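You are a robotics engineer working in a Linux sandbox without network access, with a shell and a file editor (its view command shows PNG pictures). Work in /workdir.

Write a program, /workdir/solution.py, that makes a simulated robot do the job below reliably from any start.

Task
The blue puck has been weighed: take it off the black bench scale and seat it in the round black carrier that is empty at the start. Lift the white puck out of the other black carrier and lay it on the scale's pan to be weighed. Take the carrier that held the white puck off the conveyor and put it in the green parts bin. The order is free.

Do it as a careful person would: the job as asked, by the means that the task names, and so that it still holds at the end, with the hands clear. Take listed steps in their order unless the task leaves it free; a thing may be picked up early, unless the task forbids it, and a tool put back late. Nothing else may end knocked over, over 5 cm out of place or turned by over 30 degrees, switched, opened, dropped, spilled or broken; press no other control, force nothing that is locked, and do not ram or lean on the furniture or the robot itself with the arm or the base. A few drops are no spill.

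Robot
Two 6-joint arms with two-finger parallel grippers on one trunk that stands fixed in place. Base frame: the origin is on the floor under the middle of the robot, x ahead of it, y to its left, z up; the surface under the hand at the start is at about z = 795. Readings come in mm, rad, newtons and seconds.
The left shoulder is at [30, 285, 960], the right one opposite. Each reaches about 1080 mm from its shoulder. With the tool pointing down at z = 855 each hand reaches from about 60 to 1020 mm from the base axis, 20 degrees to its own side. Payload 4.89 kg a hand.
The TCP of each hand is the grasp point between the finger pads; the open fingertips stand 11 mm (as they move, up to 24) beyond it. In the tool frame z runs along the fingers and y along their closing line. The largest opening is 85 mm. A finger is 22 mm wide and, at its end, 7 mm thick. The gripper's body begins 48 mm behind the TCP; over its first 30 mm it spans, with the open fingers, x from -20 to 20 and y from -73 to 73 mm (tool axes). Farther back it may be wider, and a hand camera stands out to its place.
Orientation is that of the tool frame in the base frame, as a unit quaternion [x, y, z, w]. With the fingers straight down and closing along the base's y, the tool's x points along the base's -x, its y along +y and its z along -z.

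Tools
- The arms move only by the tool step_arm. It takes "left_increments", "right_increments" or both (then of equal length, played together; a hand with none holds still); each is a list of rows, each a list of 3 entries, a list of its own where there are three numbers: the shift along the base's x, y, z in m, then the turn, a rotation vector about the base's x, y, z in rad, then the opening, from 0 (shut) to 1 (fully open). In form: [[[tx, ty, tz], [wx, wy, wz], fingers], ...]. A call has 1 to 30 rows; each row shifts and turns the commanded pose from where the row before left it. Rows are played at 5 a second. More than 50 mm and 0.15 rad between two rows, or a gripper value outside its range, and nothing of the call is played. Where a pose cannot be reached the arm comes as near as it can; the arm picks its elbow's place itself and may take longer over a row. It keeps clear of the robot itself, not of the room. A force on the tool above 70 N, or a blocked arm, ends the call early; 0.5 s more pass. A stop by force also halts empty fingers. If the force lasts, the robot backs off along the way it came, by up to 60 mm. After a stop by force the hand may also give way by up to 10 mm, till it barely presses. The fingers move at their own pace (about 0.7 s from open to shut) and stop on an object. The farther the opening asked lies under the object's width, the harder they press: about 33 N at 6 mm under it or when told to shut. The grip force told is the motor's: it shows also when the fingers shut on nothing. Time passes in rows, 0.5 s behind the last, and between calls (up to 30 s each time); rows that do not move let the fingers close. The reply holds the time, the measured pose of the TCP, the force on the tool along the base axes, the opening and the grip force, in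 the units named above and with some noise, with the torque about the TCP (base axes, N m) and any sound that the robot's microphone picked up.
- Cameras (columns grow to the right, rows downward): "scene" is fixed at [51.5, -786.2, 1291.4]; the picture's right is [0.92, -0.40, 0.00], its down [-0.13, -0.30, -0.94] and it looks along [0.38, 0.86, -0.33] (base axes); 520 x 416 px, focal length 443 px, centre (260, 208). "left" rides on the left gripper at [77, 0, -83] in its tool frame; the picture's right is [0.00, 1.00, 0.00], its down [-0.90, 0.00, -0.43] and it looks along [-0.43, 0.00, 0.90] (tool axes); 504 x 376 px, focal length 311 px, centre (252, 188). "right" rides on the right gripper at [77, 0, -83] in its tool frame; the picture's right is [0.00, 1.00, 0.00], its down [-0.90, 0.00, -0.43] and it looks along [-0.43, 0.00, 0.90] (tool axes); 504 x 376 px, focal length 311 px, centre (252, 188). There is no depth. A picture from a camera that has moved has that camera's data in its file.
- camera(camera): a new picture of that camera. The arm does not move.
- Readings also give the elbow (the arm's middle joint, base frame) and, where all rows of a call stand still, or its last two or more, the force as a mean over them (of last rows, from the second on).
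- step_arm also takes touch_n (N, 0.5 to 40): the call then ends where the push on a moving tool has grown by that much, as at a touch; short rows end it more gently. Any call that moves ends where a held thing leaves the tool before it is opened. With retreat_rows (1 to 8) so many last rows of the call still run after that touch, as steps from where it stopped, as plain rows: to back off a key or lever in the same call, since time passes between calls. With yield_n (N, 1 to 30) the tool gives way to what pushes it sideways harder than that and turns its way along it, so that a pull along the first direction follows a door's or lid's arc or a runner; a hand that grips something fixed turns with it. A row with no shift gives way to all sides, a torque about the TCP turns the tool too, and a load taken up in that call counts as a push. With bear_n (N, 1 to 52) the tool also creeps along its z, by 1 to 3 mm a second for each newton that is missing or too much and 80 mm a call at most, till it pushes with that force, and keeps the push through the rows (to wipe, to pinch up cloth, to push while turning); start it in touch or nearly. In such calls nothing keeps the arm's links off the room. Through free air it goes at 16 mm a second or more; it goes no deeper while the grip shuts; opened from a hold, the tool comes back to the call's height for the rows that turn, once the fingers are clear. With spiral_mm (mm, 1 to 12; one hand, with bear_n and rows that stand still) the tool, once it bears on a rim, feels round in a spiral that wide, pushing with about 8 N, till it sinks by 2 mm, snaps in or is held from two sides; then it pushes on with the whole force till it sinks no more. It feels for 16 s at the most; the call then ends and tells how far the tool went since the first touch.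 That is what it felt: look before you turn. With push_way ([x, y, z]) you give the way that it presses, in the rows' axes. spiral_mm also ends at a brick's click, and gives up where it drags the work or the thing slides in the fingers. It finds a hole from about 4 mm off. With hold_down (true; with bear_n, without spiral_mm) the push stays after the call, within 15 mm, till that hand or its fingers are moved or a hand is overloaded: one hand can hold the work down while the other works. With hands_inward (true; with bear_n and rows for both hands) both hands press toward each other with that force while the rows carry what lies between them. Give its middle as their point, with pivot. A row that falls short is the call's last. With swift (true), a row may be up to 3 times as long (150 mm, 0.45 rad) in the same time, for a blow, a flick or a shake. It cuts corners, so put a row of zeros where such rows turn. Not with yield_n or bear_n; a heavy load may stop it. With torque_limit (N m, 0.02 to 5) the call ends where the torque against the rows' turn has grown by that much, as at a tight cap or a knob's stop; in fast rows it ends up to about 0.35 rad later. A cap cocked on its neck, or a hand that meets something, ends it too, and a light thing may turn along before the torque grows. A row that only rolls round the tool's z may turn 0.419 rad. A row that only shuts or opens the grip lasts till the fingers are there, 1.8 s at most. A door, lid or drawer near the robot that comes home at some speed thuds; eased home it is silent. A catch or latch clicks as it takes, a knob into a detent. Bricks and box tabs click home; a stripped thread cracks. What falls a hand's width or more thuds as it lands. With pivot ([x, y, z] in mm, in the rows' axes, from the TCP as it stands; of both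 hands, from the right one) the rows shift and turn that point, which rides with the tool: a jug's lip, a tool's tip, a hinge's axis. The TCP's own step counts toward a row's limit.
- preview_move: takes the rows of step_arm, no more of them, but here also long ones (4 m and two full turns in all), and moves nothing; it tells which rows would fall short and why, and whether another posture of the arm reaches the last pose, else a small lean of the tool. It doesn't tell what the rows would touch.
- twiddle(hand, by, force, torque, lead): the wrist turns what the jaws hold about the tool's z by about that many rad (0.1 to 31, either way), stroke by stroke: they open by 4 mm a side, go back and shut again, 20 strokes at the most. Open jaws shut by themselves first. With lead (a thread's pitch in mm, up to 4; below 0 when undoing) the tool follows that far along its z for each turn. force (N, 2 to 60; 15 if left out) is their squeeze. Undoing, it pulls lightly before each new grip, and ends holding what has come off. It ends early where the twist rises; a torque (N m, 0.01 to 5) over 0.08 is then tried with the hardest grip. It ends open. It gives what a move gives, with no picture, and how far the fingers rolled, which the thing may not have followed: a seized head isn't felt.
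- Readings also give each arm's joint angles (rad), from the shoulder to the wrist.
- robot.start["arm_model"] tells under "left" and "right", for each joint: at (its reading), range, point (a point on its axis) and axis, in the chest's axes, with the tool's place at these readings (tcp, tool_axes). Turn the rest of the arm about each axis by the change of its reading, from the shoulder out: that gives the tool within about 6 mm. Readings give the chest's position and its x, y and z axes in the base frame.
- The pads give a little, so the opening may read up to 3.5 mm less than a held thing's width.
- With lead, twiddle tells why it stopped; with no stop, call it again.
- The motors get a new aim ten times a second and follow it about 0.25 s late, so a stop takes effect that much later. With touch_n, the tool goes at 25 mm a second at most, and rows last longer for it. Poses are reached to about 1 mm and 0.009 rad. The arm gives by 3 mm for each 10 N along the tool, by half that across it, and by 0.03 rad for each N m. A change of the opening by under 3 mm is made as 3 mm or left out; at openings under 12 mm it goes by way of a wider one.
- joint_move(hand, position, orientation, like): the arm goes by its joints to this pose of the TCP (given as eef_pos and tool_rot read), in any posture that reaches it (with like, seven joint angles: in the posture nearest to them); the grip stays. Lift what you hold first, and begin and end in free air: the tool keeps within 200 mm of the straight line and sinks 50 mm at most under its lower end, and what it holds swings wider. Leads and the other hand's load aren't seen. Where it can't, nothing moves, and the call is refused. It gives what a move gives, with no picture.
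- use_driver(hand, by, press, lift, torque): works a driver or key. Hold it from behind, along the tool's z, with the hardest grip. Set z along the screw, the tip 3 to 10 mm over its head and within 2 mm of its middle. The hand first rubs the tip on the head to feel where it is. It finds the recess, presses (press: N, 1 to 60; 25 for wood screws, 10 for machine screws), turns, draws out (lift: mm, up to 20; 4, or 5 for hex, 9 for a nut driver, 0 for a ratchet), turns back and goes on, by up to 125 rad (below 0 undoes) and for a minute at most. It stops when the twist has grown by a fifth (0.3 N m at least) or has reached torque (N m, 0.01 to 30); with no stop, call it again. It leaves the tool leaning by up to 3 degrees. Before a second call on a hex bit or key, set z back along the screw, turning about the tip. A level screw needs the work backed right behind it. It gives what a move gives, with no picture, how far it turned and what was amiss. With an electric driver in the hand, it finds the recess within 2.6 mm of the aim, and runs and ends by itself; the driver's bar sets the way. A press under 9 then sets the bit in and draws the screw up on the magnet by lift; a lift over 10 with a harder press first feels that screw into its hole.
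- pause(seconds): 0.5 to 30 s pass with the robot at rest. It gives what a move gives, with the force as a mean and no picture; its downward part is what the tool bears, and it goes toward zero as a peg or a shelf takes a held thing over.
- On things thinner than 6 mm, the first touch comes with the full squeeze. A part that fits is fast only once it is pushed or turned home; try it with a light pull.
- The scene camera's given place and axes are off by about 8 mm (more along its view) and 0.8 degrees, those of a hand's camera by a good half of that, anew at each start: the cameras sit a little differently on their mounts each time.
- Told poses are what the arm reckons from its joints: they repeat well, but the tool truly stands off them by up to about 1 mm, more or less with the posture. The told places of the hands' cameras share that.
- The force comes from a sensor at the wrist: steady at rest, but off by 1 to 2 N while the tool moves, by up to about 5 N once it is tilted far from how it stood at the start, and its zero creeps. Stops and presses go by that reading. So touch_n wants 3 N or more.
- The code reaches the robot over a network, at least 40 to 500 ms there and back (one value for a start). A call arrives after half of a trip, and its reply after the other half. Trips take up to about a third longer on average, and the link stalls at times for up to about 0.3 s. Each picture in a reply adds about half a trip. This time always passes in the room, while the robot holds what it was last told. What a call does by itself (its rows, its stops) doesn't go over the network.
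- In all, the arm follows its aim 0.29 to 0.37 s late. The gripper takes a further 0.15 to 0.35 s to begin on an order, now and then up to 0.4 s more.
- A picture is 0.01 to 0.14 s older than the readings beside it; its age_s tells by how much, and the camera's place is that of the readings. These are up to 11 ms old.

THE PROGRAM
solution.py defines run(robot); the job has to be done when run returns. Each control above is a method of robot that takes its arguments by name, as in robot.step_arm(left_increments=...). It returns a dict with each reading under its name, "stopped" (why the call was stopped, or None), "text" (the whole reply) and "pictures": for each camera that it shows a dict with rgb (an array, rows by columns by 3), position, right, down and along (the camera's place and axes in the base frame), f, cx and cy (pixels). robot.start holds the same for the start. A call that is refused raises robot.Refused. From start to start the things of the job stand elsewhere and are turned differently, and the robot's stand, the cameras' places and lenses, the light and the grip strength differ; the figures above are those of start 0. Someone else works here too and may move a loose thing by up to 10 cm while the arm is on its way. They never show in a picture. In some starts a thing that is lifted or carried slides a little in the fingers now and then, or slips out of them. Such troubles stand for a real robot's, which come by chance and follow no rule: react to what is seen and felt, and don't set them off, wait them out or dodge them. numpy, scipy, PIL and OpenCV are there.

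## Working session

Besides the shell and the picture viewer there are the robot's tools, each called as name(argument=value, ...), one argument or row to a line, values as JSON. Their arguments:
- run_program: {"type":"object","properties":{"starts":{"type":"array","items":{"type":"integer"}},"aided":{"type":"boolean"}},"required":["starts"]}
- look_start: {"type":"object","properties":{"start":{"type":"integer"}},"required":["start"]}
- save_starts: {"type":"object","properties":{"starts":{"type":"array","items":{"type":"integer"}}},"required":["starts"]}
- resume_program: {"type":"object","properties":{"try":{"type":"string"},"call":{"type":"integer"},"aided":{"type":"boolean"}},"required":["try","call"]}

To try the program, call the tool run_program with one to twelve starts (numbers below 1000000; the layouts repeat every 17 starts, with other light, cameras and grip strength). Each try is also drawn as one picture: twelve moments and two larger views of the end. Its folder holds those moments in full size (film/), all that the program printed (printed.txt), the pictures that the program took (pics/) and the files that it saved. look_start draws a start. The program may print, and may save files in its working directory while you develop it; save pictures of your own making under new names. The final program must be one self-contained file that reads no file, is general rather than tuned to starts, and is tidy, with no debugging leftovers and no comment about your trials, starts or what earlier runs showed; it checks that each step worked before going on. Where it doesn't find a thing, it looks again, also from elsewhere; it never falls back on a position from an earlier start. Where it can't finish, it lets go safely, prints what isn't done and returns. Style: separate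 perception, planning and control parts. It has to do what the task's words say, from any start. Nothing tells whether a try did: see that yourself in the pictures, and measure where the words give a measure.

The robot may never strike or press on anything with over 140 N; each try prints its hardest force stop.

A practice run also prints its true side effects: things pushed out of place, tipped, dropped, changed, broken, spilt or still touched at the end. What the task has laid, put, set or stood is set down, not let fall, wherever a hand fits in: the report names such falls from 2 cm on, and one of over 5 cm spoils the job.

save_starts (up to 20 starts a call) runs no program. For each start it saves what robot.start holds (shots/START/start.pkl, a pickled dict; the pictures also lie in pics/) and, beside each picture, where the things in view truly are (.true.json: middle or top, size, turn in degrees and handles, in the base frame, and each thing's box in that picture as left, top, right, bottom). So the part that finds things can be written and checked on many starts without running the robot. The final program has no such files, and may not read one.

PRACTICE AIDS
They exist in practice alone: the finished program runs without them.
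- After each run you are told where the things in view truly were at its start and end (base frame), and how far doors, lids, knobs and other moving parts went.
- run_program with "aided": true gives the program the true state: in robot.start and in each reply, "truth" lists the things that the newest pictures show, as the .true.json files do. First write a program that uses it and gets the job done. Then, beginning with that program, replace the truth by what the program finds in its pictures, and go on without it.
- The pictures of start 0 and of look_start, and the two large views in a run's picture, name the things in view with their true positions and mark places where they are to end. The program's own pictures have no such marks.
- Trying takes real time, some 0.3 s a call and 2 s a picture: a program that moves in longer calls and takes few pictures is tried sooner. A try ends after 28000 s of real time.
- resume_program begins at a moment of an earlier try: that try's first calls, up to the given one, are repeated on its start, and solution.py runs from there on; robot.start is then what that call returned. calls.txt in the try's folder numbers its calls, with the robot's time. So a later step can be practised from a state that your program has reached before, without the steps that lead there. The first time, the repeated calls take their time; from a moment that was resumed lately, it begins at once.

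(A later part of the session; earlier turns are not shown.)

run_program(
  starts=[100,101,102,103,104,105,106,107,108,109,110,111],
)

```text
start 100: the program ran to its end; ended at 227 s after 158 calls; force stops 0; side effects: none; picture: runs/042_start100/film.png
truly, at the start (base frame, mm): puck middle [588.0, -135.0, 822.0], turned -90.0 degrees; carrier top [370.0, -190.0, 803.0], turned -78.0 degrees; puck middle [896.0, 114.0, 963.0], turned -90.0 degrees; bench scale pan top [588.0, -135.0, 813.0], turned -90.0 degrees; puck carrier middle [896.0, 114.0, 952.0], turned -90.0 degrees; good bin top [414.0, 150.0, 799.0], turned 106.0 degrees; parts bin middle [414.0, 150.0, 857.0], turned 106.0 degrees; bench scale tare button middle [484.0, -190.0, 814.0], slid to -0.0 (shut 0.0, open 2.0); puck carrier middle [370.0, -190.0, 801.0], turned -78.0 degrees; bench scale middle [570.0, -135.0, 804.0], turned -90.0 degrees
truly, at the end (base frame, mm): puck middle [370.0, -189.0, 812.0], turned -90.0 degrees; carrier top [370.0, -190.0, 803.0], turned -78.0 degrees; puck middle [585.0, -136.0, 822.0], turned -90.0 degrees; bench scale pan top [588.0, -135.0, 813.0], turned -90.0 degrees; puck carrier middle [415.0, 141.0, 805.0], turned -105.0 degrees; good bin top [414.0, 150.0, 799.0], turned 106.0 degrees; parts bin middle [414.0, 150.0, 857.0], turned 106.0 degrees; start button middle [789.0, -355.0, 874.0], slid to -0.0 (shut 0.0, open 4.0)
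truly, parts that move: bench scale tare button slides from 0 (shut) to 2 (open) mm: -0 at the start, -0 to -0 on the way, -0 at the end; stop button slides from 0 (shut) to 4 (open) mm: -0 at the start, -0 to -0 on the way, -0 at the end; start button slides from 0 (shut) to 4 (open) mm: -0 at the start, -0 to -0 on the way, -0 at the end; reset button slides from 0 (shut) to 4 (open) mm: -0 at the start, -0 to -0 on the way, -0 at the end
All three steps are done.

start 101: the program ran to its end; ended at 191 s after 152 calls; force stops 0; side effects: none; picture: runs/042_start101/film.png
truly, at the start (base frame, mm): puck middle [488.0, -135.0, 822.0], turned -90.0 degrees; carrier top [423.0, -389.0, 803.0], turned 54.0 degrees; puck middle [796.0, 114.0, 963.0], turned -90.0 degrees; bench scale pan top [488.0, -135.0, 813.0], turned -90.0 degrees; puck carrier middle [796.0, 114.0, 952.0], turned -90.0 degrees; parts bin middle [304.0, 110.0, 857.0], turned -143.0 degrees; bench scale middle [470.0, -135.0, 804.0], turned -90.0 degrees; puck carrier middle [423.0, -389.0, 801.0], turned 54.0 degrees; start button middle [689.0, -355.0, 874.0], slid to -0.0 (shut 0.0, open 4.0); stop button middle [689.0, -417.0, 874.0], slid to -0.0 (shut 0.0, open 4.0); bench scale tare button middle [384.0, -190.0, 814.0], slid to -0.0 (shut 0.0, open 2.0); reset button middle [689.0, -479.0, 874.0], slid to -0.0 (shut 0.0, open 4.0)
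truly, at the end (base frame, mm): puck middle [422.0, -389.0, 812.0], turned -90.0 degrees; carrier top [423.0, -389.0, 803.0], turned 54.0 degrees; puck middle [485.0, -135.0, 822.0], turned -90.0 degrees; bench scale pan top [488.0, -135.0, 813.0], turned -90.0 degrees; puck carrier middle [308.0, 113.0, 805.0], turned -112.0 degrees; good bin top [304.0, 110.0, 799.0], turned -143.0 degrees; stop button middle [689.0, -417.0, 874.0], slid to -0.0 (shut 0.0, open 4.0); reset button middle [689.0, -479.0, 874.0], slid to -0.0 (shut 0.0, open 4.0); start button middle [689.0, -355.0, 874.0], slid to -0.0 (shut 0.0, open 4.0); puck carrier middle [423.0, -389.0, 801.0], turned 54.0 degrees; jog button middle [689.0, -541.0, 874.0], slid to -0.0 (shut 0.0, open 4.0); parts bin middle [304.0, 110.0, 857.0], turned -143.0 degrees
truly, parts that move: start button slides from 0 (shut) to 4 (open) mm: -0 at the start, -0 to -0 on the way, -0 at the end; stop button slides from 0 (shut) to 4 (open) mm: -0 at the start, -0 to -0 on the way, -0 at the end; bench scale tare button slides from 0 (shut) to 2 (open) mm: -0 at the start, -0 to -0 on the way, -0 at the end; reset button slides from 0 (shut) to 4 (open) mm: -0 at the start, -0 to -0 on the way, -0 at the end; jog button slides from 0 (shut) to 4 (open) mm: -0 at the start, -0 to -0 on the way, -0 at the end; read button slides from 0 (shut) to 4 (open) mm: -0 at the start, -0 to -0 on the way, -0 at the end; direction switch turns from -30 (shut) to 30 (open) degrees: -30 at the start, -30 to -30 on the way, -30 at the end; camera hold switch turns from -30 (shut) to 30 (open) degrees: -30 at the start, -30 to -30 on the way, -30 at the end
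All three steps are done.

start 102: the program ran to its end; ended at 188 s after 152 calls; force stops 0; side effects: none; picture: runs/042_start102/film.png
truly, at the start (base frame, mm): puck middle [488.0, -135.0, 822.0], turned -90.0 degrees; carrier top [266.0, -159.0, 803.0], turned 57.0 degrees; puck middle [796.0, 114.0, 963.0], turned -90.0 degrees; bench scale pan top [488.0, -135.0, 813.0], turned -90.0 degrees; puck carrier middle [796.0, 114.0, 952.0], turned -90.0 degrees; good bin top [332.0, 181.0, 799.0], turned -175.0 degrees; start button middle [689.0, -355.0, 874.0], slid to -0.0 (shut 0.0, open 4.0); bench scale tare button middle [384.0, -190.0, 814.0], slid to -0.0 (shut 0.0, open 2.0); bench scale middle [470.0, -135.0, 804.0], turned -90.0 degrees; stop button middle [689.0, -417.0, 874.0], slid to -0.0 (shut 0.0, open 4.0); parts bin middle [332.0, 181.0, 857.0], turned -175.0 degrees; reset button middle [689.0, -479.0, 874.0], slid to -0.0 (shut 0.0, open 4.0); direction switch middle [790.0, -370.0, 881.0], turned to -30.0 degrees (shut -30.0, open 30.0); puck carrier middle [266.0, -159.0, 801.0], turned 57.0 degrees; jog button middle [689.0, -541.0, 874.0], slid to -0.0 (shut 0.0, open 4.0); camera hold switch middle [790.0, -465.0, 881.0], turned to -30.0 degrees (shut -30.0, open 30.0)
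truly, at the end (base frame, mm): puck middle [266.0, -158.0, 812.0], turned -90.0 degrees; carrier top [266.0, -159.0, 803.0], turned 57.0 degrees; puck middle [487.0, -133.0, 822.0], turned -90.0 degrees; bench scale pan top [488.0, -135.0, 813.0], turned -90.0 degrees; puck carrier middle [341.0, 210.0, 805.0], turned -27.0 degrees; good bin top [332.0, 181.0, 799.0], turned -175.0 degrees; stop button middle [689.0, -417.0, 874.0], slid to -0.0 (shut 0.0, open 4.0); reset button middle [689.0, -479.0, 874.0], slid to -0.0 (shut 0.0, open 4.0); parts bin middle [332.0, 181.0, 857.0], turned -175.0 degrees; start button middle [689.0, -355.0, 874.0], slid to -0.0 (shut 0.0, open 4.0)
truly, parts that move: start button slides from 0 (shut) to 4 (open) mm: -0 at the start, -0 to -0 on the way, -0 at the end; bench scale tare button slides from 0 (shut) to 2 (open) mm: -0 at the start, -0 to -0 on the way, -0 at the end; stop button slides from 0 (shut) to 4 (open) mm: -0 at the start, -0 to -0 on the way, -0 at the end; reset button slides from 0 (shut) to 4 (open) mm: -0 at the start, -0 to -0 on the way, -0 at the end; direction switch turns from -30 (shut) to 30 (open) degrees: -30 at the start, -30 to -30 on the way, -30 at the end; jog button slides from 0 (shut) to 4 (open) mm: -0 at the start, -0 to -0 on the way, -0 at the end; camera hold switch turns from -30 (shut) to 30 (open) degrees: -30 at the start, -30 to -30 on the way, -30 at the end; read button slides from 0 (shut) to 4 (open) mm: -0 at the start, -0 to -0 on the way, -0 at the end
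All three steps are done.

start 103: the program ran to its end; ended at 307 s after 216 calls; force stops 0; side effects: none; picture: runs/042_start103/film.png
truly, at the start (base frame, mm): puck middle [538.0, -35.0, 822.0], turned -90.0 degrees; carrier top [451.0, -211.0, 803.0], turned -15.0 degrees; puck middle [846.0, 214.0, 963.0], turned -90.0 degrees; bench scale pan top [538.0, -35.0, 813.0], turned -90.0 degrees; puck carrier middle [846.0, 214.0, 952.0], turned -90.0 degrees; good bin top [486.0, 321.0, 799.0], turned -37.0 degrees; start button middle [739.0, -255.0, 874.0], slid to -0.0 (shut 0.0, open 4.0); puck carrier middle [451.0, -211.0, 801.0], turned -15.0 degrees; bench scale tare button middle [434.0, -90.0, 814.0], slid to -0.0 (shut 0.0, open 2.0); stop button middle [739.0, -317.0, 874.0], slid to -0.0 (shut 0.0, open 4.0); bench scale middle [520.0, -35.0, 804.0], turned -90.0 degrees; reset button middle [739.0, -379.0, 874.0], slid to -0.0 (shut 0.0, open 4.0); parts bin middle [486.0, 321.0, 857.0], turned -37.0 degrees; direction switch middle [840.0, -270.0, 881.0], turned to -30.0 degrees (shut -30.0, open 30.0); jog button middle [739.0, -441.0, 874.0], slid to -0.0 (shut 0.0, open 4.0)
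truly, at the end (base frame, mm): puck middle [450.0, -211.0, 812.0], turned -88.0 degrees; carrier top [451.0, -211.0, 803.0], turned -15.0 degrees; puck middle [538.0, -35.0, 822.0], turned -85.0 degrees; bench scale pan top [538.0, -35.0, 813.0], turned -90.0 degrees; puck carrier middle [469.0, 329.0, 805.0], turned 120.0 degrees; good bin top [485.0, 322.0, 799.0], turned -37.0 degrees; parts bin middle [485.0, 322.0, 857.0], turned -37.0 degrees; stop button middle [739.0, -317.0, 874.0], slid to -0.0 (shut 0.0, open 4.0); reset button middle [739.0, -379.0, 874.0], slid to -0.0 (shut 0.0, open 4.0); start button middle [739.0, -255.0, 874.0], slid to -0.0 (shut 0.0, open 4.0); jog button middle [739.0, -441.0, 874.0], slid to -0.0 (shut 0.0, open 4.0); read button middle [739.0, -503.0, 874.0], slid to -0.0 (shut 0.0, open 4.0); puck carrier middle [451.0, -211.0, 801.0], turned -15.0 degrees
truly, parts that move: start button slides from 0 (shut) to 4 (open) mm: -0 at the start, -0 to -0 on the way, -0 at the end; bench scale tare button slides from 0 (shut) to 2 (open) mm: -0 at the start, -0 to -0 on the way, -0 at the end; stop button slides from 0 (shut) to 4 (open) mm: -0 at the start, -0 to -0 on the way, -0 at the end; reset button slides from 0 (shut) to 4 (open) mm: -0 at the start, -0 to -0 on the way, -0 at the end; direction switch turns from -30 (shut) to 30 (open) degrees: -30 at the start, -30 to -30 on the way, -30 at the end; jog button slides from 0 (shut) to 4 (open) mm: -0 at the start, -0 to -0 on the way, -0 at the end; read button slides from 0 (shut) to 4 (open) mm: -0 at the start, -0 to -0 on the way, -0 at the end; camera hold switch turns from -30 (shut) to 30 (open) degrees: -30 at the start, -30 to -30 on the way, -30 at the end
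Setback: the blue puck slipped out of the fingers.
Setback: the white puck slipped out of the fingers.
Setback: the white puck slipped out of the fingers.
Setback: the conveyor's carrier slipped out of the fingers.
All three steps are done.

start 104: the program ran to its end; ended at 208 s after 151 calls; force stops 0; side effects: none; picture: runs/042_start104/film.png
truly, at the start (base frame, mm): puck middle [538.0, -135.0, 822.0], turned -90.0 degrees; carrier top [617.0, -356.0, 803.0], turned 138.0 degrees; puck middle [846.0, 114.0, 963.0], turned -90.0 degrees; bench scale pan top [538.0, -135.0, 813.0], turned -90.0 degrees; puck carrier middle [846.0, 114.0, 952.0], turned -90.0 degrees; parts bin middle [435.0, 261.0, 857.0], turned 18.0 degrees; bench scale tare button middle [434.0, -190.0, 814.0], slid to -0.0 (shut 0.0, open 2.0); start button middle [739.0, -355.0, 874.0], slid to -0.0 (shut 0.0, open 4.0); puck carrier middle [617.0, -356.0, 801.0], turned 138.0 degrees; bench scale middle [520.0, -135.0, 804.0], turned -90.0 degrees; stop button middle [739.0, -417.0, 874.0], slid to -0.0 (shut 0.0, open 4.0)
truly, at the end (base frame, mm): puck middle [617.0, -356.0, 812.0], turned -90.0 degrees; carrier top [617.0, -356.0, 803.0], turned 138.0 degrees; puck middle [541.0, -134.0, 822.0], turned -90.0 degrees; bench scale pan top [538.0, -135.0, 813.0], turned -90.0 degrees; puck carrier middle [445.0, 249.0, 805.0], turned -130.0 degrees; good bin top [435.0, 261.0, 799.0], turned 18.0 degrees; stop button middle [739.0, -417.0, 874.0], slid to -0.0 (shut 0.0, open 4.0); parts bin middle [435.0, 261.0, 857.0], turned 18.0 degrees; start button middle [739.0, -355.0, 874.0], slid to -0.0 (shut 0.0, open 4.0); puck carrier middle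 [617.0, -356.0, 801.0], turned 138.0 degrees
truly, parts that move: bench scale tare button slides from 0 (shut) to 2 (open) mm: -0 at the start, -0 to -0 on the way, -0 at the end; start button slides from 0 (shut) to 4 (open) mm: -0 at the start, -0 to -0 on the way, -0 at the end; stop button slides from 0 (shut) to 4 (open) mm: -0 at the start, -0 to -0 on the way, -0 at the end; read button slides from 0 (shut) to 4 (open) mm: -0 at the start, -0 to -0 on the way, -0 at the end; direction switch turns from -30 (shut) to 30 (open) degrees: -30 at the start, -30 to -30 on the way, -30 at the end; camera hold switch turns from -30 (shut) to 30 (open) degrees: -30 at the start, -30 to -30 on the way, -30 at the end; zero button slides from 0 (shut) to 4 (open) mm: -0 at the start, -0 to -0 on the way, -0 at the end; jog button slides from 0 (shut) to 4 (open) mm: -0 at the start, -0 to -0 on the way, -0 at the end
All three steps are done.

start 105: the program ran to its end; ended at 186 s after 151 calls; force stops 0; side effects: none; picture: runs/042_start105/film.png
truly, at the start (base frame, mm): puck middle [538.0, -85.0, 822.0], turned -90.0 degrees; carrier top [483.0, -320.0, 803.0], turned -7.0 degrees; puck middle [846.0, 164.0, 963.0], turned -90.0 degrees; bench scale pan top [538.0, -85.0, 813.0], turned -90.0 degrees; puck carrier middle [846.0, 164.0, 952.0], turned -90.0 degrees; good bin top [488.0, 154.0, 799.0], turned -163.0 degrees; parts bin middle [488.0, 154.0, 857.0], turned -163.0 degrees; puck carrier middle [483.0, -320.0, 801.0], turned -7.0 degrees; bench scale tare button middle [434.0, -140.0, 814.0], slid to -0.0 (shut 0.0, open 2.0); start button middle [739.0, -305.0, 874.0], slid to -0.0 (shut 0.0, open 4.0); stop button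 middle [739.0, -367.0, 874.0], slid to -0.0 (shut 0.0, open 4.0); bench scale middle [520.0, -85.0, 804.0], turned -90.0 degrees; reset button middle [739.0, -429.0, 874.0], slid to -0.0 (shut 0.0, open 4.0)
truly, at the end (base frame, mm): puck middle [482.0, -320.0, 812.0], turned -90.0 degrees; carrier top [483.0, -320.0, 803.0], turned -7.0 degrees; puck middle [535.0, -87.0, 822.0], turned -92.0 degrees; bench scale pan top [538.0, -85.0, 813.0], turned -90.0 degrees; puck carrier middle [488.0, 172.0, 805.0], turned -131.0 degrees; good bin top [488.0, 154.0, 799.0], turned -163.0 degrees; parts bin middle [488.0, 154.0, 857.0], turned -163.0 degrees; stop button middle [739.0, -367.0, 874.0], slid to -0.0 (shut 0.0, open 4.0); reset button middle [739.0, -429.0, 874.0], slid to -0.0 (shut 0.0, open 4.0); start button middle [739.0, -305.0, 874.0], slid to -0.0 (shut 0.0, open 4.0); puck carrier middle [483.0, -320.0, 801.0], turned -7.0 degrees; jog button middle [739.0, -491.0, 874.0], slid to -0.0 (shut 0.0, open 4.0)
truly, parts that move: bench scale tare button slides from 0 (shut) to 2 (open) mm: -0 at the start, -0 to -0 on the way, -0 at the end; start button slides from 0 (shut) to 4 (open) mm: -0 at the start, -0 to -0 on the way, -0 at the end; stop button slides from 0 (shut) to 4 (open) mm: -0 at the start, -0 to -0 on the way, -0 at the end; reset button slides from 0 (shut) to 4 (open) mm: -0 at the start, -0 to -0 on the way, -0 at the end; jog button slides from 0 (shut) to 4 (open) mm: -0 at the start, -0 to -0 on the way, -0 at the end; read button slides from 0 (shut) to 4 (open) mm: -0 at the start, -0 to -0 on the way, -0 at the end; direction switch turns from -30 (shut) to 30 (open) degrees: -30 at the start, -30 to -30 on the way, -30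 at the end; camera hold switch turns from -30 (shut) to 30 (open) degrees: -30 at the start, -30 to -30 on the way, -30 at the end
All three steps are done.

start 106: the program ran to its end; ended at 528 s after 336 calls; force stops 0; side effects: none; picture: runs/042_start106/film.png
truly, at the start (base frame, mm): puck middle [538.0, -35.0, 822.0], turned -90.0 degrees; carrier top [428.0, -229.0, 803.0], turned 11.0 degrees; puck middle [846.0, 214.0, 963.0], turned -90.0 degrees; bench scale pan top [538.0, -35.0, 813.0], turned -90.0 degrees; puck carrier middle [846.0, 214.0, 952.0], turned -90.0 degrees; good bin top [465.0, 367.0, 799.0], turned 145.0 degrees; parts bin middle [465.0, 367.0, 857.0], turned 145.0 degrees; bench scale tare button middle [434.0, -90.0, 814.0], slid to -0.0 (shut 0.0, open 2.0); bench scale middle [520.0, -35.0, 804.0], turned -90.0 degrees; puck carrier middle [428.0, -229.0, 801.0], turned 11.0 degrees
truly, at the end (base frame, mm): puck middle [428.0, -229.0, 812.0], turned -90.0 degrees; carrier top [428.0, -229.0, 803.0], turned 11.0 degrees; puck middle [537.0, -36.0, 822.0], turned -90.0 degrees; bench scale pan top [538.0, -35.0, 813.0], turned -90.0 degrees; puck carrier middle [555.0, 328.0, 842.0], turned -127.0 degrees; good bin top [461.0, 370.0, 799.0], turned 146.0 degrees; parts bin middle [461.0, 370.0, 857.0], turned 146.0 degrees; stop button middle [739.0, -317.0, 874.0], slid to -0.0 (shut 0.0, open 4.0); reset button middle [739.0, -379.0, 874.0], slid to -0.0 (shut 0.0, open 4.0); start button middle [739.0, -255.0, 874.0], slid to -0.0 (shut 0.0, open 4.0); puck carrier middle [428.0, -229.0, 801.0], turned 11.0 degrees
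truly, parts that move: bench scale tare button slides from 0 (shut) to 2 (open) mm: -0 at the start, -0 to -0 on the way, -0 at the end; stop button slides from 0 (shut) to 4 (open) mm: -0 at the start, -0 to -0 on the way, -0 at the end; reset button slides from 0 (shut) to 4 (open) mm: -0 at the start, -0 to -0 on the way, -0 at the end; start button slides from 0 (shut) to 4 (open) mm: -0 at the start, -0 to -0 on the way, -0 at the end; direction switch turns from -30 (shut) to 30 (open) degrees: -30 at the start, -30 to -30 on the way, -30 at the end; camera hold switch turns from -30 (shut) to 30 (open) degrees: -30 at the start, -30 to -30 on the way, -30 at the end; speed dial turns from -60 (shut) to 60 (open) degrees: 0 at the start, 0 to 0 on the way, 0 at the end; jog button slides from 0 (shut) to 4 (open) mm: -0 at the start, -0 to -0 on the way, -0 at the end
Setback: the conveyor's carrier slipped out of the fingers.
Setback: the conveyor's carrier slipped out of the fingers.
Setback: the conveyor's carrier slipped out of the fingers.
Setback: the conveyor's carrier is nowhere to be seen.
Setback: the conveyor's carrier is nowhere to be seen.
Not done: putting the conveyor's carrier in the bin.

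start 107: the program ran to its end; ended at 251 s after 171 calls; force stops 0; side effects: none; picture: runs/042_start107/film.png
truly, at the start (base frame, mm): puck middle [588.0, -85.0, 822.0], turned -90.0 degrees; carrier top [688.0, -290.0, 803.0], turned 123.0 degrees; puck middle [896.0, 164.0, 963.0], turned -90.0 degrees; bench scale pan top [588.0, -85.0, 813.0], turned -90.0 degrees; puck carrier middle [896.0, 164.0, 952.0], turned -90.0 degrees; good bin top [485.0, 375.0, 799.0], turned -174.0 degrees; bench scale tare button middle [484.0, -140.0, 814.0], slid to -0.0 (shut 0.0, open 2.0); bench scale middle [570.0, -85.0, 804.0], turned -90.0 degrees; start button middle [789.0, -305.0, 874.0], slid to -0.0 (shut 0.0, open 4.0); puck carrier middle [688.0, -290.0, 801.0], turned 123.0 degrees; stop button middle [789.0, -367.0, 874.0], slid to -0.0 (shut 0.0, open 4.0); parts bin middle [485.0, 375.0, 857.0], turned -174.0 degrees; direction switch middle [890.0, -320.0, 881.0], turned to -30.0 degrees (shut -30.0, open 30.0); jog button middle [789.0, -491.0, 874.0], slid to -0.0 (shut 0.0, open 4.0)
truly, at the end (base frame, mm): puck middle [688.0, -290.0, 812.0], turned -90.0 degrees; carrier top [688.0, -290.0, 803.0], turned 123.0 degrees; puck middle [591.0, -86.0, 822.0], turned -90.0 degrees; bench scale pan top [588.0, -85.0, 813.0], turned -90.0 degrees; puck carrier middle [489.0, 405.0, 805.0], turned -54.0 degrees; good bin top [485.0, 375.0, 799.0], turned -174.0 degrees; start button middle [789.0, -305.0, 874.0], slid to -0.0 (shut 0.0, open 4.0); parts bin middle [485.0, 375.0, 857.0], turned -174.0 degrees; puck carrier middle [688.0, -290.0, 801.0], turned 123.0 degrees
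truly, parts that move: bench scale tare button slides from 0 (shut) to 2 (open) mm: -0 at the start, -0 to -0 on the way, -0 at the end; start button slides from 0 (shut) to 4 (open) mm: -0 at the start, -0 to -0 on the way, -0 at the end; stop button slides from 0 (shut) to 4 (open) mm: -0 at the start, -0 to -0 on the way, -0 at the end; direction switch turns from -30 (shut) to 30 (open) degrees: -30 at the start, -30 to -30 on the way, -30 at the end; jog button slides from 0 (shut) to 4 (open) mm: -0 at the start, -0 to -0 on the way, -0 at the end; reset button slides from 0 (shut) to 4 (open) mm: -0 at the start, -0 to -0 on the way, -0 at the end; camera hold switch turns from -30 (shut) to 30 (open) degrees: -30 at the start, -30 to -30 on the way, -30 at the end; speed dial turns from -60 (shut) to 60 (open) degrees: 0 at the start, 0 to 0 on the way, 0 at the end
All three steps are done.

start 108: the program ran to its end; ended at 214 s after 158 calls; force stops 0; side effects: none; picture: runs/042_start108/film.png
truly, at the start (base frame, mm): puck middle [588.0, -85.0, 822.0], turned -90.0 degrees; carrier top [606.0, -272.0, 803.0], turned -81.0 degrees; puck middle [896.0, 164.0, 963.0], turned -90.0 degrees; bench scale pan top [588.0, -85.0, 813.0], turned -90.0 degrees; puck carrier middle [896.0, 164.0, 952.0], turned -90.0 degrees; good bin top [487.0, 167.0, 799.0], turned 57.0 degrees; parts bin middle [487.0, 167.0, 857.0], turned 57.0 degrees; bench scale tare button middle [484.0, -140.0, 814.0], slid to -0.0 (shut 0.0, open 2.0); puck carrier middle [606.0, -272.0, 801.0], turned -81.0 degrees; bench scale middle [570.0, -85.0, 804.0], turned -90.0 degrees; start button middle [789.0, -305.0, 874.0], slid to -0.0 (shut 0.0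, open 4.0); stop button middle [789.0, -367.0, 874.0], slid to -0.0 (shut 0.0, open 4.0)
truly, at the end (base frame, mm): puck middle [606.0, -272.0, 812.0], turned -93.0 degrees; carrier top [606.0, -272.0, 803.0], turned -81.0 degrees; puck middle [590.0, -84.0, 822.0], turned -93.0 degrees; bench scale pan top [588.0, -85.0, 813.0], turned -90.0 degrees; puck carrier middle [505.0, 161.0, 805.0], turned 26.0 degrees; good bin top [487.0, 167.0, 799.0], turned 57.0 degrees; parts bin middle [487.0, 167.0, 857.0], turned 57.0 degrees; stop button middle [789.0, -367.0, 874.0], slid to -0.0 (shut 0.0, open 4.0); reset button middle [789.0, -429.0, 874.0], slid to -0.0 (shut 0.0, open 4.0); start button middle [789.0, -305.0, 874.0], slid to -0.0 (shut 0.0, open 4.0); jog button middle [789.0, -491.0, 874.0], slid to -0.0 (shut 0.0, open 4.0); puck carrier middle [606.0, -272.0, 801.0], turned -81.0 degrees; read button middle [789.0, -553.0, 874.0], slid to -0.0 (shut 0.0, open 4.0)
truly, parts that move: bench scale tare button slides from 0 (shut) to 2 (open) mm: -0 at the start, -0 to -0 on the way, -0 at the end; start button slides from 0 (shut) to 4 (open) mm: -0 at the start, -0 to -0 on the way, -0 at the end; stop button slides from 0 (shut) to 4 (open) mm: -0 at the start, -0 to -0 on the way, -0 at the end; reset button slides from 0 (shut) to 4 (open) mm: -0 at the start, -0 to -0 on the way, -0 at the end; jog button slides from 0 (shut) to 4 (open) mm: -0 at the start, -0 to -0 on the way, -0 at the end; read button slides from 0 (shut) to 4 (open) mm: -0 at the start, -0 to -0 on the way, -0 at the end; direction switch turns from -30 (shut) to 30 (open) degrees: -30 at the start, -30 to -30 on the way, -30 at the end; camera hold switch turns from -30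 (shut) to 30 (open) degrees: -30 at the start, -30 to -30 on the way, -30 at the end
All three steps are done.

start 109: the program ran to its end; ended at 875 s after 607 calls; force stops 0; side effects: none; picture: runs/042_start109/film.png
truly, at the start (base frame, mm): puck middle [538.0, -35.0, 822.0], turned -90.0 degrees; carrier top [484.0, -203.0, 803.0], turned 0.0 degrees; puck middle [846.0, 214.0, 963.0], turned -90.0 degrees; bench scale pan top [538.0, -35.0, 813.0], turned -90.0 degrees; puck carrier middle [846.0, 214.0, 952.0], turned -90.0 degrees; good bin top [395.0, 380.0, 799.0], turned -2.0 degrees; parts bin middle [395.0, 380.0, 857.0], turned -2.0 degrees; start button middle [739.0, -255.0, 874.0], slid to -0.0 (shut 0.0, open 4.0); puck carrier middle [484.0, -203.0, 801.0], turned 0.0 degrees; bench scale tare button middle [434.0, -90.0, 814.0], slid to -0.0 (shut 0.0, open 2.0); stop button middle [739.0, -317.0, 874.0], slid to -0.0 (shut 0.0, open 4.0); bench scale middle [520.0, -35.0, 804.0], turned -90.0 degrees; reset button middle [739.0, -379.0, 874.0], slid to -0.0 (shut 0.0, open 4.0); direction switch middle [840.0, -270.0, 881.0], turned to -30.0 degrees (shut -30.0, open 30.0)
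truly, at the end (base frame, mm): puck middle [484.0, -203.0, 812.0], turned -86.0 degrees; carrier top [484.0, -203.0, 803.0], turned 0.0 degrees; puck middle [540.0, -36.0, 822.0], turned -87.0 degrees; bench scale pan top [538.0, -35.0, 813.0], turned -90.0 degrees; puck carrier middle [693.0, 396.0, 801.0], turned -56.0 degrees; good bin top [394.0, 380.0, 799.0], turned -2.0 degrees; start button middle [739.0, -255.0, 874.0], slid to -0.0 (shut 0.0, open 4.0); parts bin middle [394.0, 380.0, 857.0], turned -2.0 degrees; puck carrier middle [484.0, -203.0, 801.0], turned 0.0 degrees
truly, parts that move: start button slides from 0 (shut) to 4 (open) mm: -0 at the start, -0 to -0 on the way, -0 at the end; bench scale tare button slides from 0 (shut) to 2 (open) mm: -0 at the start, -0 to -0 on the way, -0 at the end; stop button slides from 0 (shut) to 4 (open) mm: -0 at the start, -0 to -0 on the way, -0 at the end; reset button slides from 0 (shut) to 4 (open) mm: -0 at the start, -0 to -0 on the way, -0 at the end; direction switch turns from -30 (shut) to 30 (open) degrees: -30 at the start, -30 to -30 on the way, -30 at the end; jog button slides from 0 (shut) to 4 (open) mm: -0 at the start, -0 to -0 on the way, -0 at the end; camera hold switch turns from -30 (shut) to 30 (open) degrees: -30 at the start, -30 to -30 on the way, -30 at the end; speed dial turns from -60 (shut) to 60 (open) degrees: 0 at the start, 0 to 0 on the way, 0 at the end
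Setback: the white puck slipped out of the fingers.
Setback: the conveyor's carrier slipped out of the fingers.
Setback: the fingers met something on their way down to the conveyor's carrier.
Setback: the conveyor's carrier slipped out of the fingers.
Setback: the fingers met something on their way down to the conveyor's carrier.
Setback: the fingers missed the conveyor's carrier.
Setback: the fingers met something on their way down to the conveyor's carrier.
Setback: the conveyor's carrier slipped out of the fingers.
Setback: the fingers met something on their way down to the conveyor's carrier.
Setback: the conveyor's carrier slipped out of the fingers.
Setback: the conveyor's carrier is nowhere to be seen.
Setback: the conveyor's carrier is nowhere to be seen.
Not done: putting the conveyor's carrier in the bin.

start 110: the program ran to its end; ended at 307 s after 241 calls; force stops 0; side effects: none; picture: runs/042_start110/film.png
truly, at the start (base frame, mm): puck middle [538.0, -85.0, 822.0], turned -90.0 degrees; carrier top [576.0, -272.0, 803.0], turned -52.0 degrees; puck middle [846.0, 164.0, 963.0], turned -90.0 degrees; bench scale pan top [538.0, -85.0, 813.0], turned -90.0 degrees; puck carrier middle [846.0, 164.0, 952.0], turned -90.0 degrees; good bin top [470.0, 171.0, 799.0], turned 16.0 degrees; start button middle [739.0, -305.0, 874.0], slid to -0.0 (shut 0.0, open 4.0); stop button middle [739.0, -367.0, 874.0], slid to -0.0 (shut 0.0, open 4.0); puck carrier middle [576.0, -272.0, 801.0], turned -52.0 degrees; reset button middle [739.0, -429.0, 874.0], slid to -0.0 (shut 0.0, open 4.0); direction switch middle [840.0, -320.0, 881.0], turned to -30.0 degrees (shut -30.0, open 30.0); bench scale tare button middle [434.0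, -140.0, 814.0], slid to -0.0 (shut 0.0, open 2.0); jog button middle [739.0, -491.0, 874.0], slid to -0.0 (shut 0.0, open 4.0); bench scale middle [520.0, -85.0, 804.0], turned -90.0 degrees; camera hold switch middle [840.0, -415.0, 881.0], turned to -30.0 degrees (shut -30.0, open 30.0); parts bin middle [470.0, 171.0, 857.0], turned 16.0 degrees
truly, at the end (base frame, mm): puck middle [577.0, -277.0, 812.0], turned -89.0 degrees; carrier top [577.0, -277.0, 803.0], turned -52.0 degrees; puck middle [535.0, -84.0, 822.0], turned -90.0 degrees; bench scale pan top [538.0, -85.0, 813.0], turned -90.0 degrees; puck carrier middle [485.0, 144.0, 805.0], turned -65.0 degrees; good bin top [470.0, 171.0, 799.0], turned 16.0 degrees; parts bin middle [470.0, 171.0, 857.0], turned 16.0 degrees; stop button middle [739.0, -367.0, 874.0], slid to -0.0 (shut 0.0, open 4.0); reset button middle [739.0, -429.0, 874.0], slid to -0.0 (shut 0.0, open 4.0); start button middle [739.0, -305.0, 874.0], slid to -0.0 (shut 0.0, open 4.0); puck carrier middle [577.0, -277.0, 801.0], turned -52.0 degrees
truly, parts that move: start button slides from 0 (shut) to 4 (open) mm: -0 at the start, -0 to -0 on the way, -0 at the end; stop button slides from 0 (shut) to 4 (open) mm: -0 at the start, -0 to -0 on the way, -0 at the end; reset button slides from 0 (shut) to 4 (open) mm: -0 at the start, -0 to -0 on the way, -0 at the end; direction switch turns from -30 (shut) to 30 (open) degrees: -30 at the start, -30 to -30 on the way, -30 at the end; bench scale tare button slides from 0 (shut) to 2 (open) mm: -0 at the start, -0 to -0 on the way, -0 at the end; jog button slides from 0 (shut) to 4 (open) mm: -0 at the start, -0 to -0 on the way, -0 at the end; camera hold switch turns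 from -30 (shut) to 30 (open) degrees: -30 at the start, -30 to -30 on the way, -30 at the end; read button slides from 0 (shut) to 4 (open) mm: -0 at the start, -0 to -0 on the way, -0 at the end
Setback: the blue puck slipped out of the fingers.
Setback: the white puck slipped out of the fingers.
Setback: the conveyor's carrier slipped out of the fingers.
Setback: the conveyor's carrier slipped out of the fingers.
All three steps are done.

start 111: the program ran to its end; ended at 193 s after 152 calls; force stops 0; side effects: none; picture: runs/042_start111/film.png
truly, at the start (base frame, mm): puck middle [538.0, -135.0, 822.0], turned -90.0 degrees; carrier top [523.0, -397.0, 803.0], turned 95.0 degrees; puck middle [846.0, 114.0, 963.0], turned -90.0 degrees; bench scale pan top [538.0, -135.0, 813.0], turned -90.0 degrees; puck carrier middle [846.0, 114.0, 952.0], turned -90.0 degrees; parts bin middle [384.0, 289.0, 857.0], turned -122.0 degrees
truly, at the end (base frame, mm): puck middle [523.0, -397.0, 812.0], turned -93.0 degrees; carrier top [523.0, -397.0, 803.0], turned 95.0 degrees; puck middle [539.0, -133.0, 822.0], turned -94.0 degrees; bench scale pan top [538.0, -135.0, 813.0], turned -90.0 degrees; puck carrier middle [384.0, 293.0, 805.0], turned 27.0 degrees; good bin top [384.0, 289.0, 799.0], turned -122.0 degrees; start button middle [739.0, -355.0, 874.0], slid to -0.0 (shut 0.0, open 4.0); puck carrier middle [523.0, -397.0, 801.0], turned 95.0 degrees; parts bin middle [384.0, 289.0, 857.0], turned -122.0 degrees
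truly, parts that move: bench scale tare button slides from 0 (shut) to 2 (open) mm: -0 at the start, -0 to -0 on the way, -0 at the end; stop button slides from 0 (shut) to 4 (open) mm: -0 at the start, -0 to -0 on the way, -0 at the end; start button slides from 0 (shut) to 4 (open) mm: -0 at the start, -0 to -0 on the way, -0 at the end; read button slides from 0 (shut) to 4 (open) mm: -0 at the start, -0 to -0 on the way, -0 at the end; direction switch turns from -30 (shut) to 30 (open) degrees: -30 at the start, -30 to -30 on the way, -30 at the end; camera hold switch turns from -30 (shut) to 30 (open) degrees: -30 at the start, -30 to -30 on the way, -30 at the end; reset button slides from 0 (shut) to 4 (open) mm: -0 at the start, -0 to -0 on the way, -0 at the end
Setback: the conveyor's carrier slipped out of the fingers.
All three steps are done.
```

```bash
cd /workdir; awk '/spot conveyor/{f=1} f' runs/042_start106/log.txt | grep -v preview | head -92 | cut -c1-165
```

```text
   spot conveyor's carrier [847.0, 214.6, 952.0] tilt 0 sup 0.93 0.0s
97 t141.9 left 1  [816.1, 211.2, 1148.5] yaw 0 tip 12 F [-0.1, 0.4, 0.1] o 25.6 
99 t145.1 left 9  [808.6, 235.9, 1011.6] yaw 60 tip 0 F [0.1, 0.5, -0.2] o 25.6 
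101 PIC 18 left [808.6, 236.1, 1011.4]  | 
   spot conveyor's carrier [846.3, 214.4, 951.6] tilt 0 sup 0.95 0.0s
102 t148.2 left 1  [808.6, 236.1, 1011.4] yaw 60 tip 0 F [0.3, 0.1, -0.1] o 25.6 
103 t151.9 left 13 {'touch_n': 4.0} [808.5, 236.4, 977.1] yaw 60 tip 0 F [0.0, 0.3, 0.6] o 25.2 stopped in row 13 (left hand): the force on the tool changed by as mu
104 t153.1 left 1  [808.5, 236.4, 977.1] yaw 60 tip 0 F [0.3, 0.4, 0.5] o 25.6 
105 t154.9 left 1  [808.6, 236.3, 977.6] yaw 60 tip 0 F [0.6, -0.3, 1.7] o 11.2 
106 t156.6 left 2  [808.6, 236.4, 997.5] yaw 60 tip 0 F [0.2, 0.1, -0.7] o 0.0 stopped in row 2 (left hand): the held thing left the tool; the commanded pose i
PRINT Setback: the conveyor's carrier slipped out of the fingers.
107 t158.2 left 1  [808.6, 236.4, 997.4] yaw 60 tip 0 F [0.3, 0.2, -0.6] o 20.0 
108 pause {'seconds': 1.0} 
111 t163.8 left 10  [815.1, 211.6, 1148.7] yaw 0 tip 12 F [0.1, 0.4, 0.2] o 20.0 
112 t165.9 left 1  [815.1, 211.4, 1148.7] yaw 0 tip 12 F [0.1, 0.5, 0.2] o 85.2 
114 PIC 19 left [815.1, 211.4, 1148.7]  | 
   spot conveyor's carrier [847.9, 217.0, 952.0] tilt 0 sup 0.93 0.0s
115 t170.8 left 1  [815.1, 211.4, 1148.8] yaw 0 tip 12 F [0.2, 0.5, 0.0] o 25.2 
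117 t174.0 left 9  [809.6, 239.5, 1011.1] yaw 60 tip 0 F [-0.1, 0.3, 0.0] o 25.2 
119 PIC 20 left [809.6, 239.5, 1011.3]  | 
   spot conveyor's carrier [847.0, 216.7, 951.6] tilt 0 sup 0.95 0.0s
120 t177.0 left 1  [809.0, 238.2, 1011.2] yaw 60 tip 0 F [0.0, 0.5, 0.0] o 25.2 
121 t180.7 left 13 {'touch_n': 4.0} [809.0, 238.1, 977.0] yaw 60 tip 0 F [0.1, 0.0, 0.6] o 25.6 stopped in row 13 (left hand): the force on the tool changed by as mu
122 t181.9 left 1  [809.0, 238.1, 977.0] yaw 60 tip 0 F [0.4, 0.1, 0.5] o 25.6 
123 t183.6 left 1  [809.0, 238.1, 977.6] yaw 60 tip 0 F [0.5, 0.2, 1.6] o 11.6 
124 t185.0 left 2  [808.6, 238.3, 997.2] yaw 60 tip 0 F [0.2, 0.3, -1.6] o 11.6 
126 t193.1 left 19  [515.9, 360.2, 1003.0] yaw -25 tip 15 F [0.4, 0.8, -0.3] o 0.0 stopped in row 18 (left hand): the held thing left the tool; the commanded pose 
PRINT Setback: the conveyor's carrier slipped out of the fingers.
127 t194.9 left 1  [515.8, 360.1, 1003.0] yaw -25 tip 15 F [0.4, 0.6, -0.3] o 20.8 
128 pause {'seconds': 1.0} 
130 t199.1 left 5  [510.8, 324.9, 1000.9] yaw 0 tip 0 F [-0.1, 0.6, -0.3] o 20.8 
131 t200.9 left 1  [510.8, 324.7, 1000.9] yaw 0 tip 0 F [-0.1, 0.4, -0.4] o 84.8 
133 PIC 21 left [510.8, 324.7, 1000.9]  | 
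   spot conveyor's carrier None 1.9s
135 t207.2 left 5  [461.9, 324.4, 1183.4] yaw 0 tip 0 F [0.0, 0.3, -0.1] o 84.8 
137 PIC 22 left [462.0, 324.3, 1183.7]  | 
   spot conveyor's carrier None 1.4s
139 t212.4 left 3  [360.6, 267.2, 1172.0] yaw 0 tip 0 F [0.2, 0.5, -0.2] o 84.8 
141 PIC 23 left [360.5, 267.3, 1171.3]  | 
   spot conveyor's carrier None 1.7s
143 t218.6 left 6  [581.2, 396.5, 1171.2] yaw 0 tip 0 F [-0.3, 0.3, -0.5] o 84.8 
145 PIC 24 left [580.8, 396.3, 1171.3]  | 
   spot conveyor's carrier None 1.6s
147 t225.0 left 8  [260.6, 476.7, 1171.0] yaw 0 tip 0 F [0.2, 0.2, -0.2] o 84.8 
149 PIC 25 left [260.6, 477.1, 1171.2]  | 
   spot conveyor's carrier None 1.3s
151 t232.9 left 12  [581.0, 47.0, 1171.5] yaw 0 tip 0 F [0.1, 0.3, -0.4] o 84.8 
153 PIC 26 left [581.0, 46.9, 1171.4]  | 
   spot conveyor's carrier [576.1, 302.4, 801.4] tilt 0 sup 1.00 1.1s
155 t239.6 left 7  [584.4, 297.9, 999.8] yaw 0 tip 0 F [-0.1, 0.3, -0.1] o 84.8 
157 PIC 27 left [584.4, 297.9, 999.9]  | 
   spot conveyor's carrier [575.9, 300.8, 801.1] tilt 0 sup 0.96 0.0s
159 t244.0 left 6  [440.6, 364.5, 1183.4] yaw 0 tip 0 F [0.0, 0.0, -0.3] o 84.8 
161 PIC 28 left [441.0, 364.5, 1183.5]  | 
   spot bin [465.1, 369.8, 795.0] yaw 55.6 0.3s
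162 t249.0 left 1  [441.0, 364.5, 1183.6] yaw 0 tip 0 F [-0.2, 0.0, -0.5] o 25.2 
164 t252.4 left 10  [587.8, 257.8, 860.4] yaw 15 tip 0 F [0.3, 0.5, -0.2] o 25.2 
166 PIC 29 left [587.7, 257.9, 860.4]  | 
   spot conveyor's carrier [574.3, 300.0, 802.1] tilt 0 sup 1.00 0.0s
167 t255.5 left 1  [585.9, 257.2, 861.4] yaw 15 tip 0 F [0.1, 0.4, -0.3] o 25.2 
168 t259.2 left 13 {'touch_n': 4.0} [586.4, 257.4, 826.7] yaw 15 tip 0 F [-0.5, 0.3, 0.6] o 25.2 stopped in row 13 (left hand): the force on the tool changed by as m
169 t260.4 left 1  [586.4, 257.4, 826.7] yaw 15 tip 0 F [-0.1, 0.4, 0.3] o 25.2 
170 t262.1 left 1  [586.4, 257.3, 827.0] yaw 15 tip 0 F [-0.4, 0.3, 1.1] o 11.2 
171 t263.5 left 2  [585.9, 257.5, 846.9] yaw 15 tip 0 F [0.4, 0.1, -1.8] o 11.2 
173 t271.1 left 22  [547.2, 288.3, 985.6] yaw -12 tip 9 F [-0.1, 0.0, -0.1] o 0.0 stopped in row 14 (left hand): the held thing left the tool; the commanded pose 
PRINT Setback: the conveyor's carrier slipped out of the fingers.
174 t272.9 left 1  [547.1, 288.2, 985.6] yaw -12 tip 9 F [0.0, -0.1, -0.1] o 20.0 
175 pause {'seconds': 1.0} 
177 t276.7 left 3  [563.8, 323.3, 1000.4] yaw 0 tip 0 F [0.0, 0.0, -0.5] o 20.0 
178 t278.9 left 1  [563.7, 323.2, 1000.3] yaw 0 tip 0 F [-0.2, 0.0, -0.7] o 85.2 
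180 PIC 30 left [563.7, 323.2, 1000.3]  | 
   spot conveyor's carrier None 1.1s
182 t284.4 left 5  [514.9, 324.5, 1184.5] yaw 0 tip 0 F [0.0, 0.3, -0.7] o 85.2 
184 PIC 31 left [515.1, 324.5, 1184.5]  | 
   spot conveyor's carrier None 1.6s
186 t289.8 left 3  [581.1, 397.2, 1171.2] yaw 0 tip 0 F [0.1, 0.5, -0.2] o 85.2 
188 PIC 32 left [580.9, 397.1, 1171.3]  | 
   spot conveyor's carrier None 1.5s
190 t295.8 left 6  [360.9, 266.6, 1171.3] yaw 0 tip 0 F [0.1, 0.0, -0.9] o 85.2 
192 PIC 33 left [360.7, 266.4, 1171.6]  | 
   spot conveyor's carrier None 1.6s
194 t302.9 left 7  [580.8, 47.6, 1172.3] yaw 0 tip 0 F [-0.5, 0.3, -0.5] o 85.2 
196 PIC 34 left [580.7, 47.6, 1172.4]  | 
   spot conveyor's carrier None 1.3s
198 t310.1 left 12  [260.1, 476.9, 1170.7] yaw 0 tip 0 F [-0.1, 0.2, -0.4] o 85.2 
200 PIC 35 left [259.6, 477.3, 1170.6]  | 
   spot conveyor's carrier None 1.9s
203 t317.9 left 12  [757.9, 415.9, 1216.2] yaw 0 tip 12 F [-0.3, 0.0, -0.1] o 85.2 
205 PIC 36 left [758.0, 416.4, 1215.7]  | 
   spot conveyor's carrier None 2.2s
208 t325.1 left 6  [758.0, 156.4, 1216.8] yaw 0 tip 12 F [-0.3, 0.3, -0.2] o 85.2 
210 PIC 37 left [758.2, 157.1, 1216.9]  | 
```

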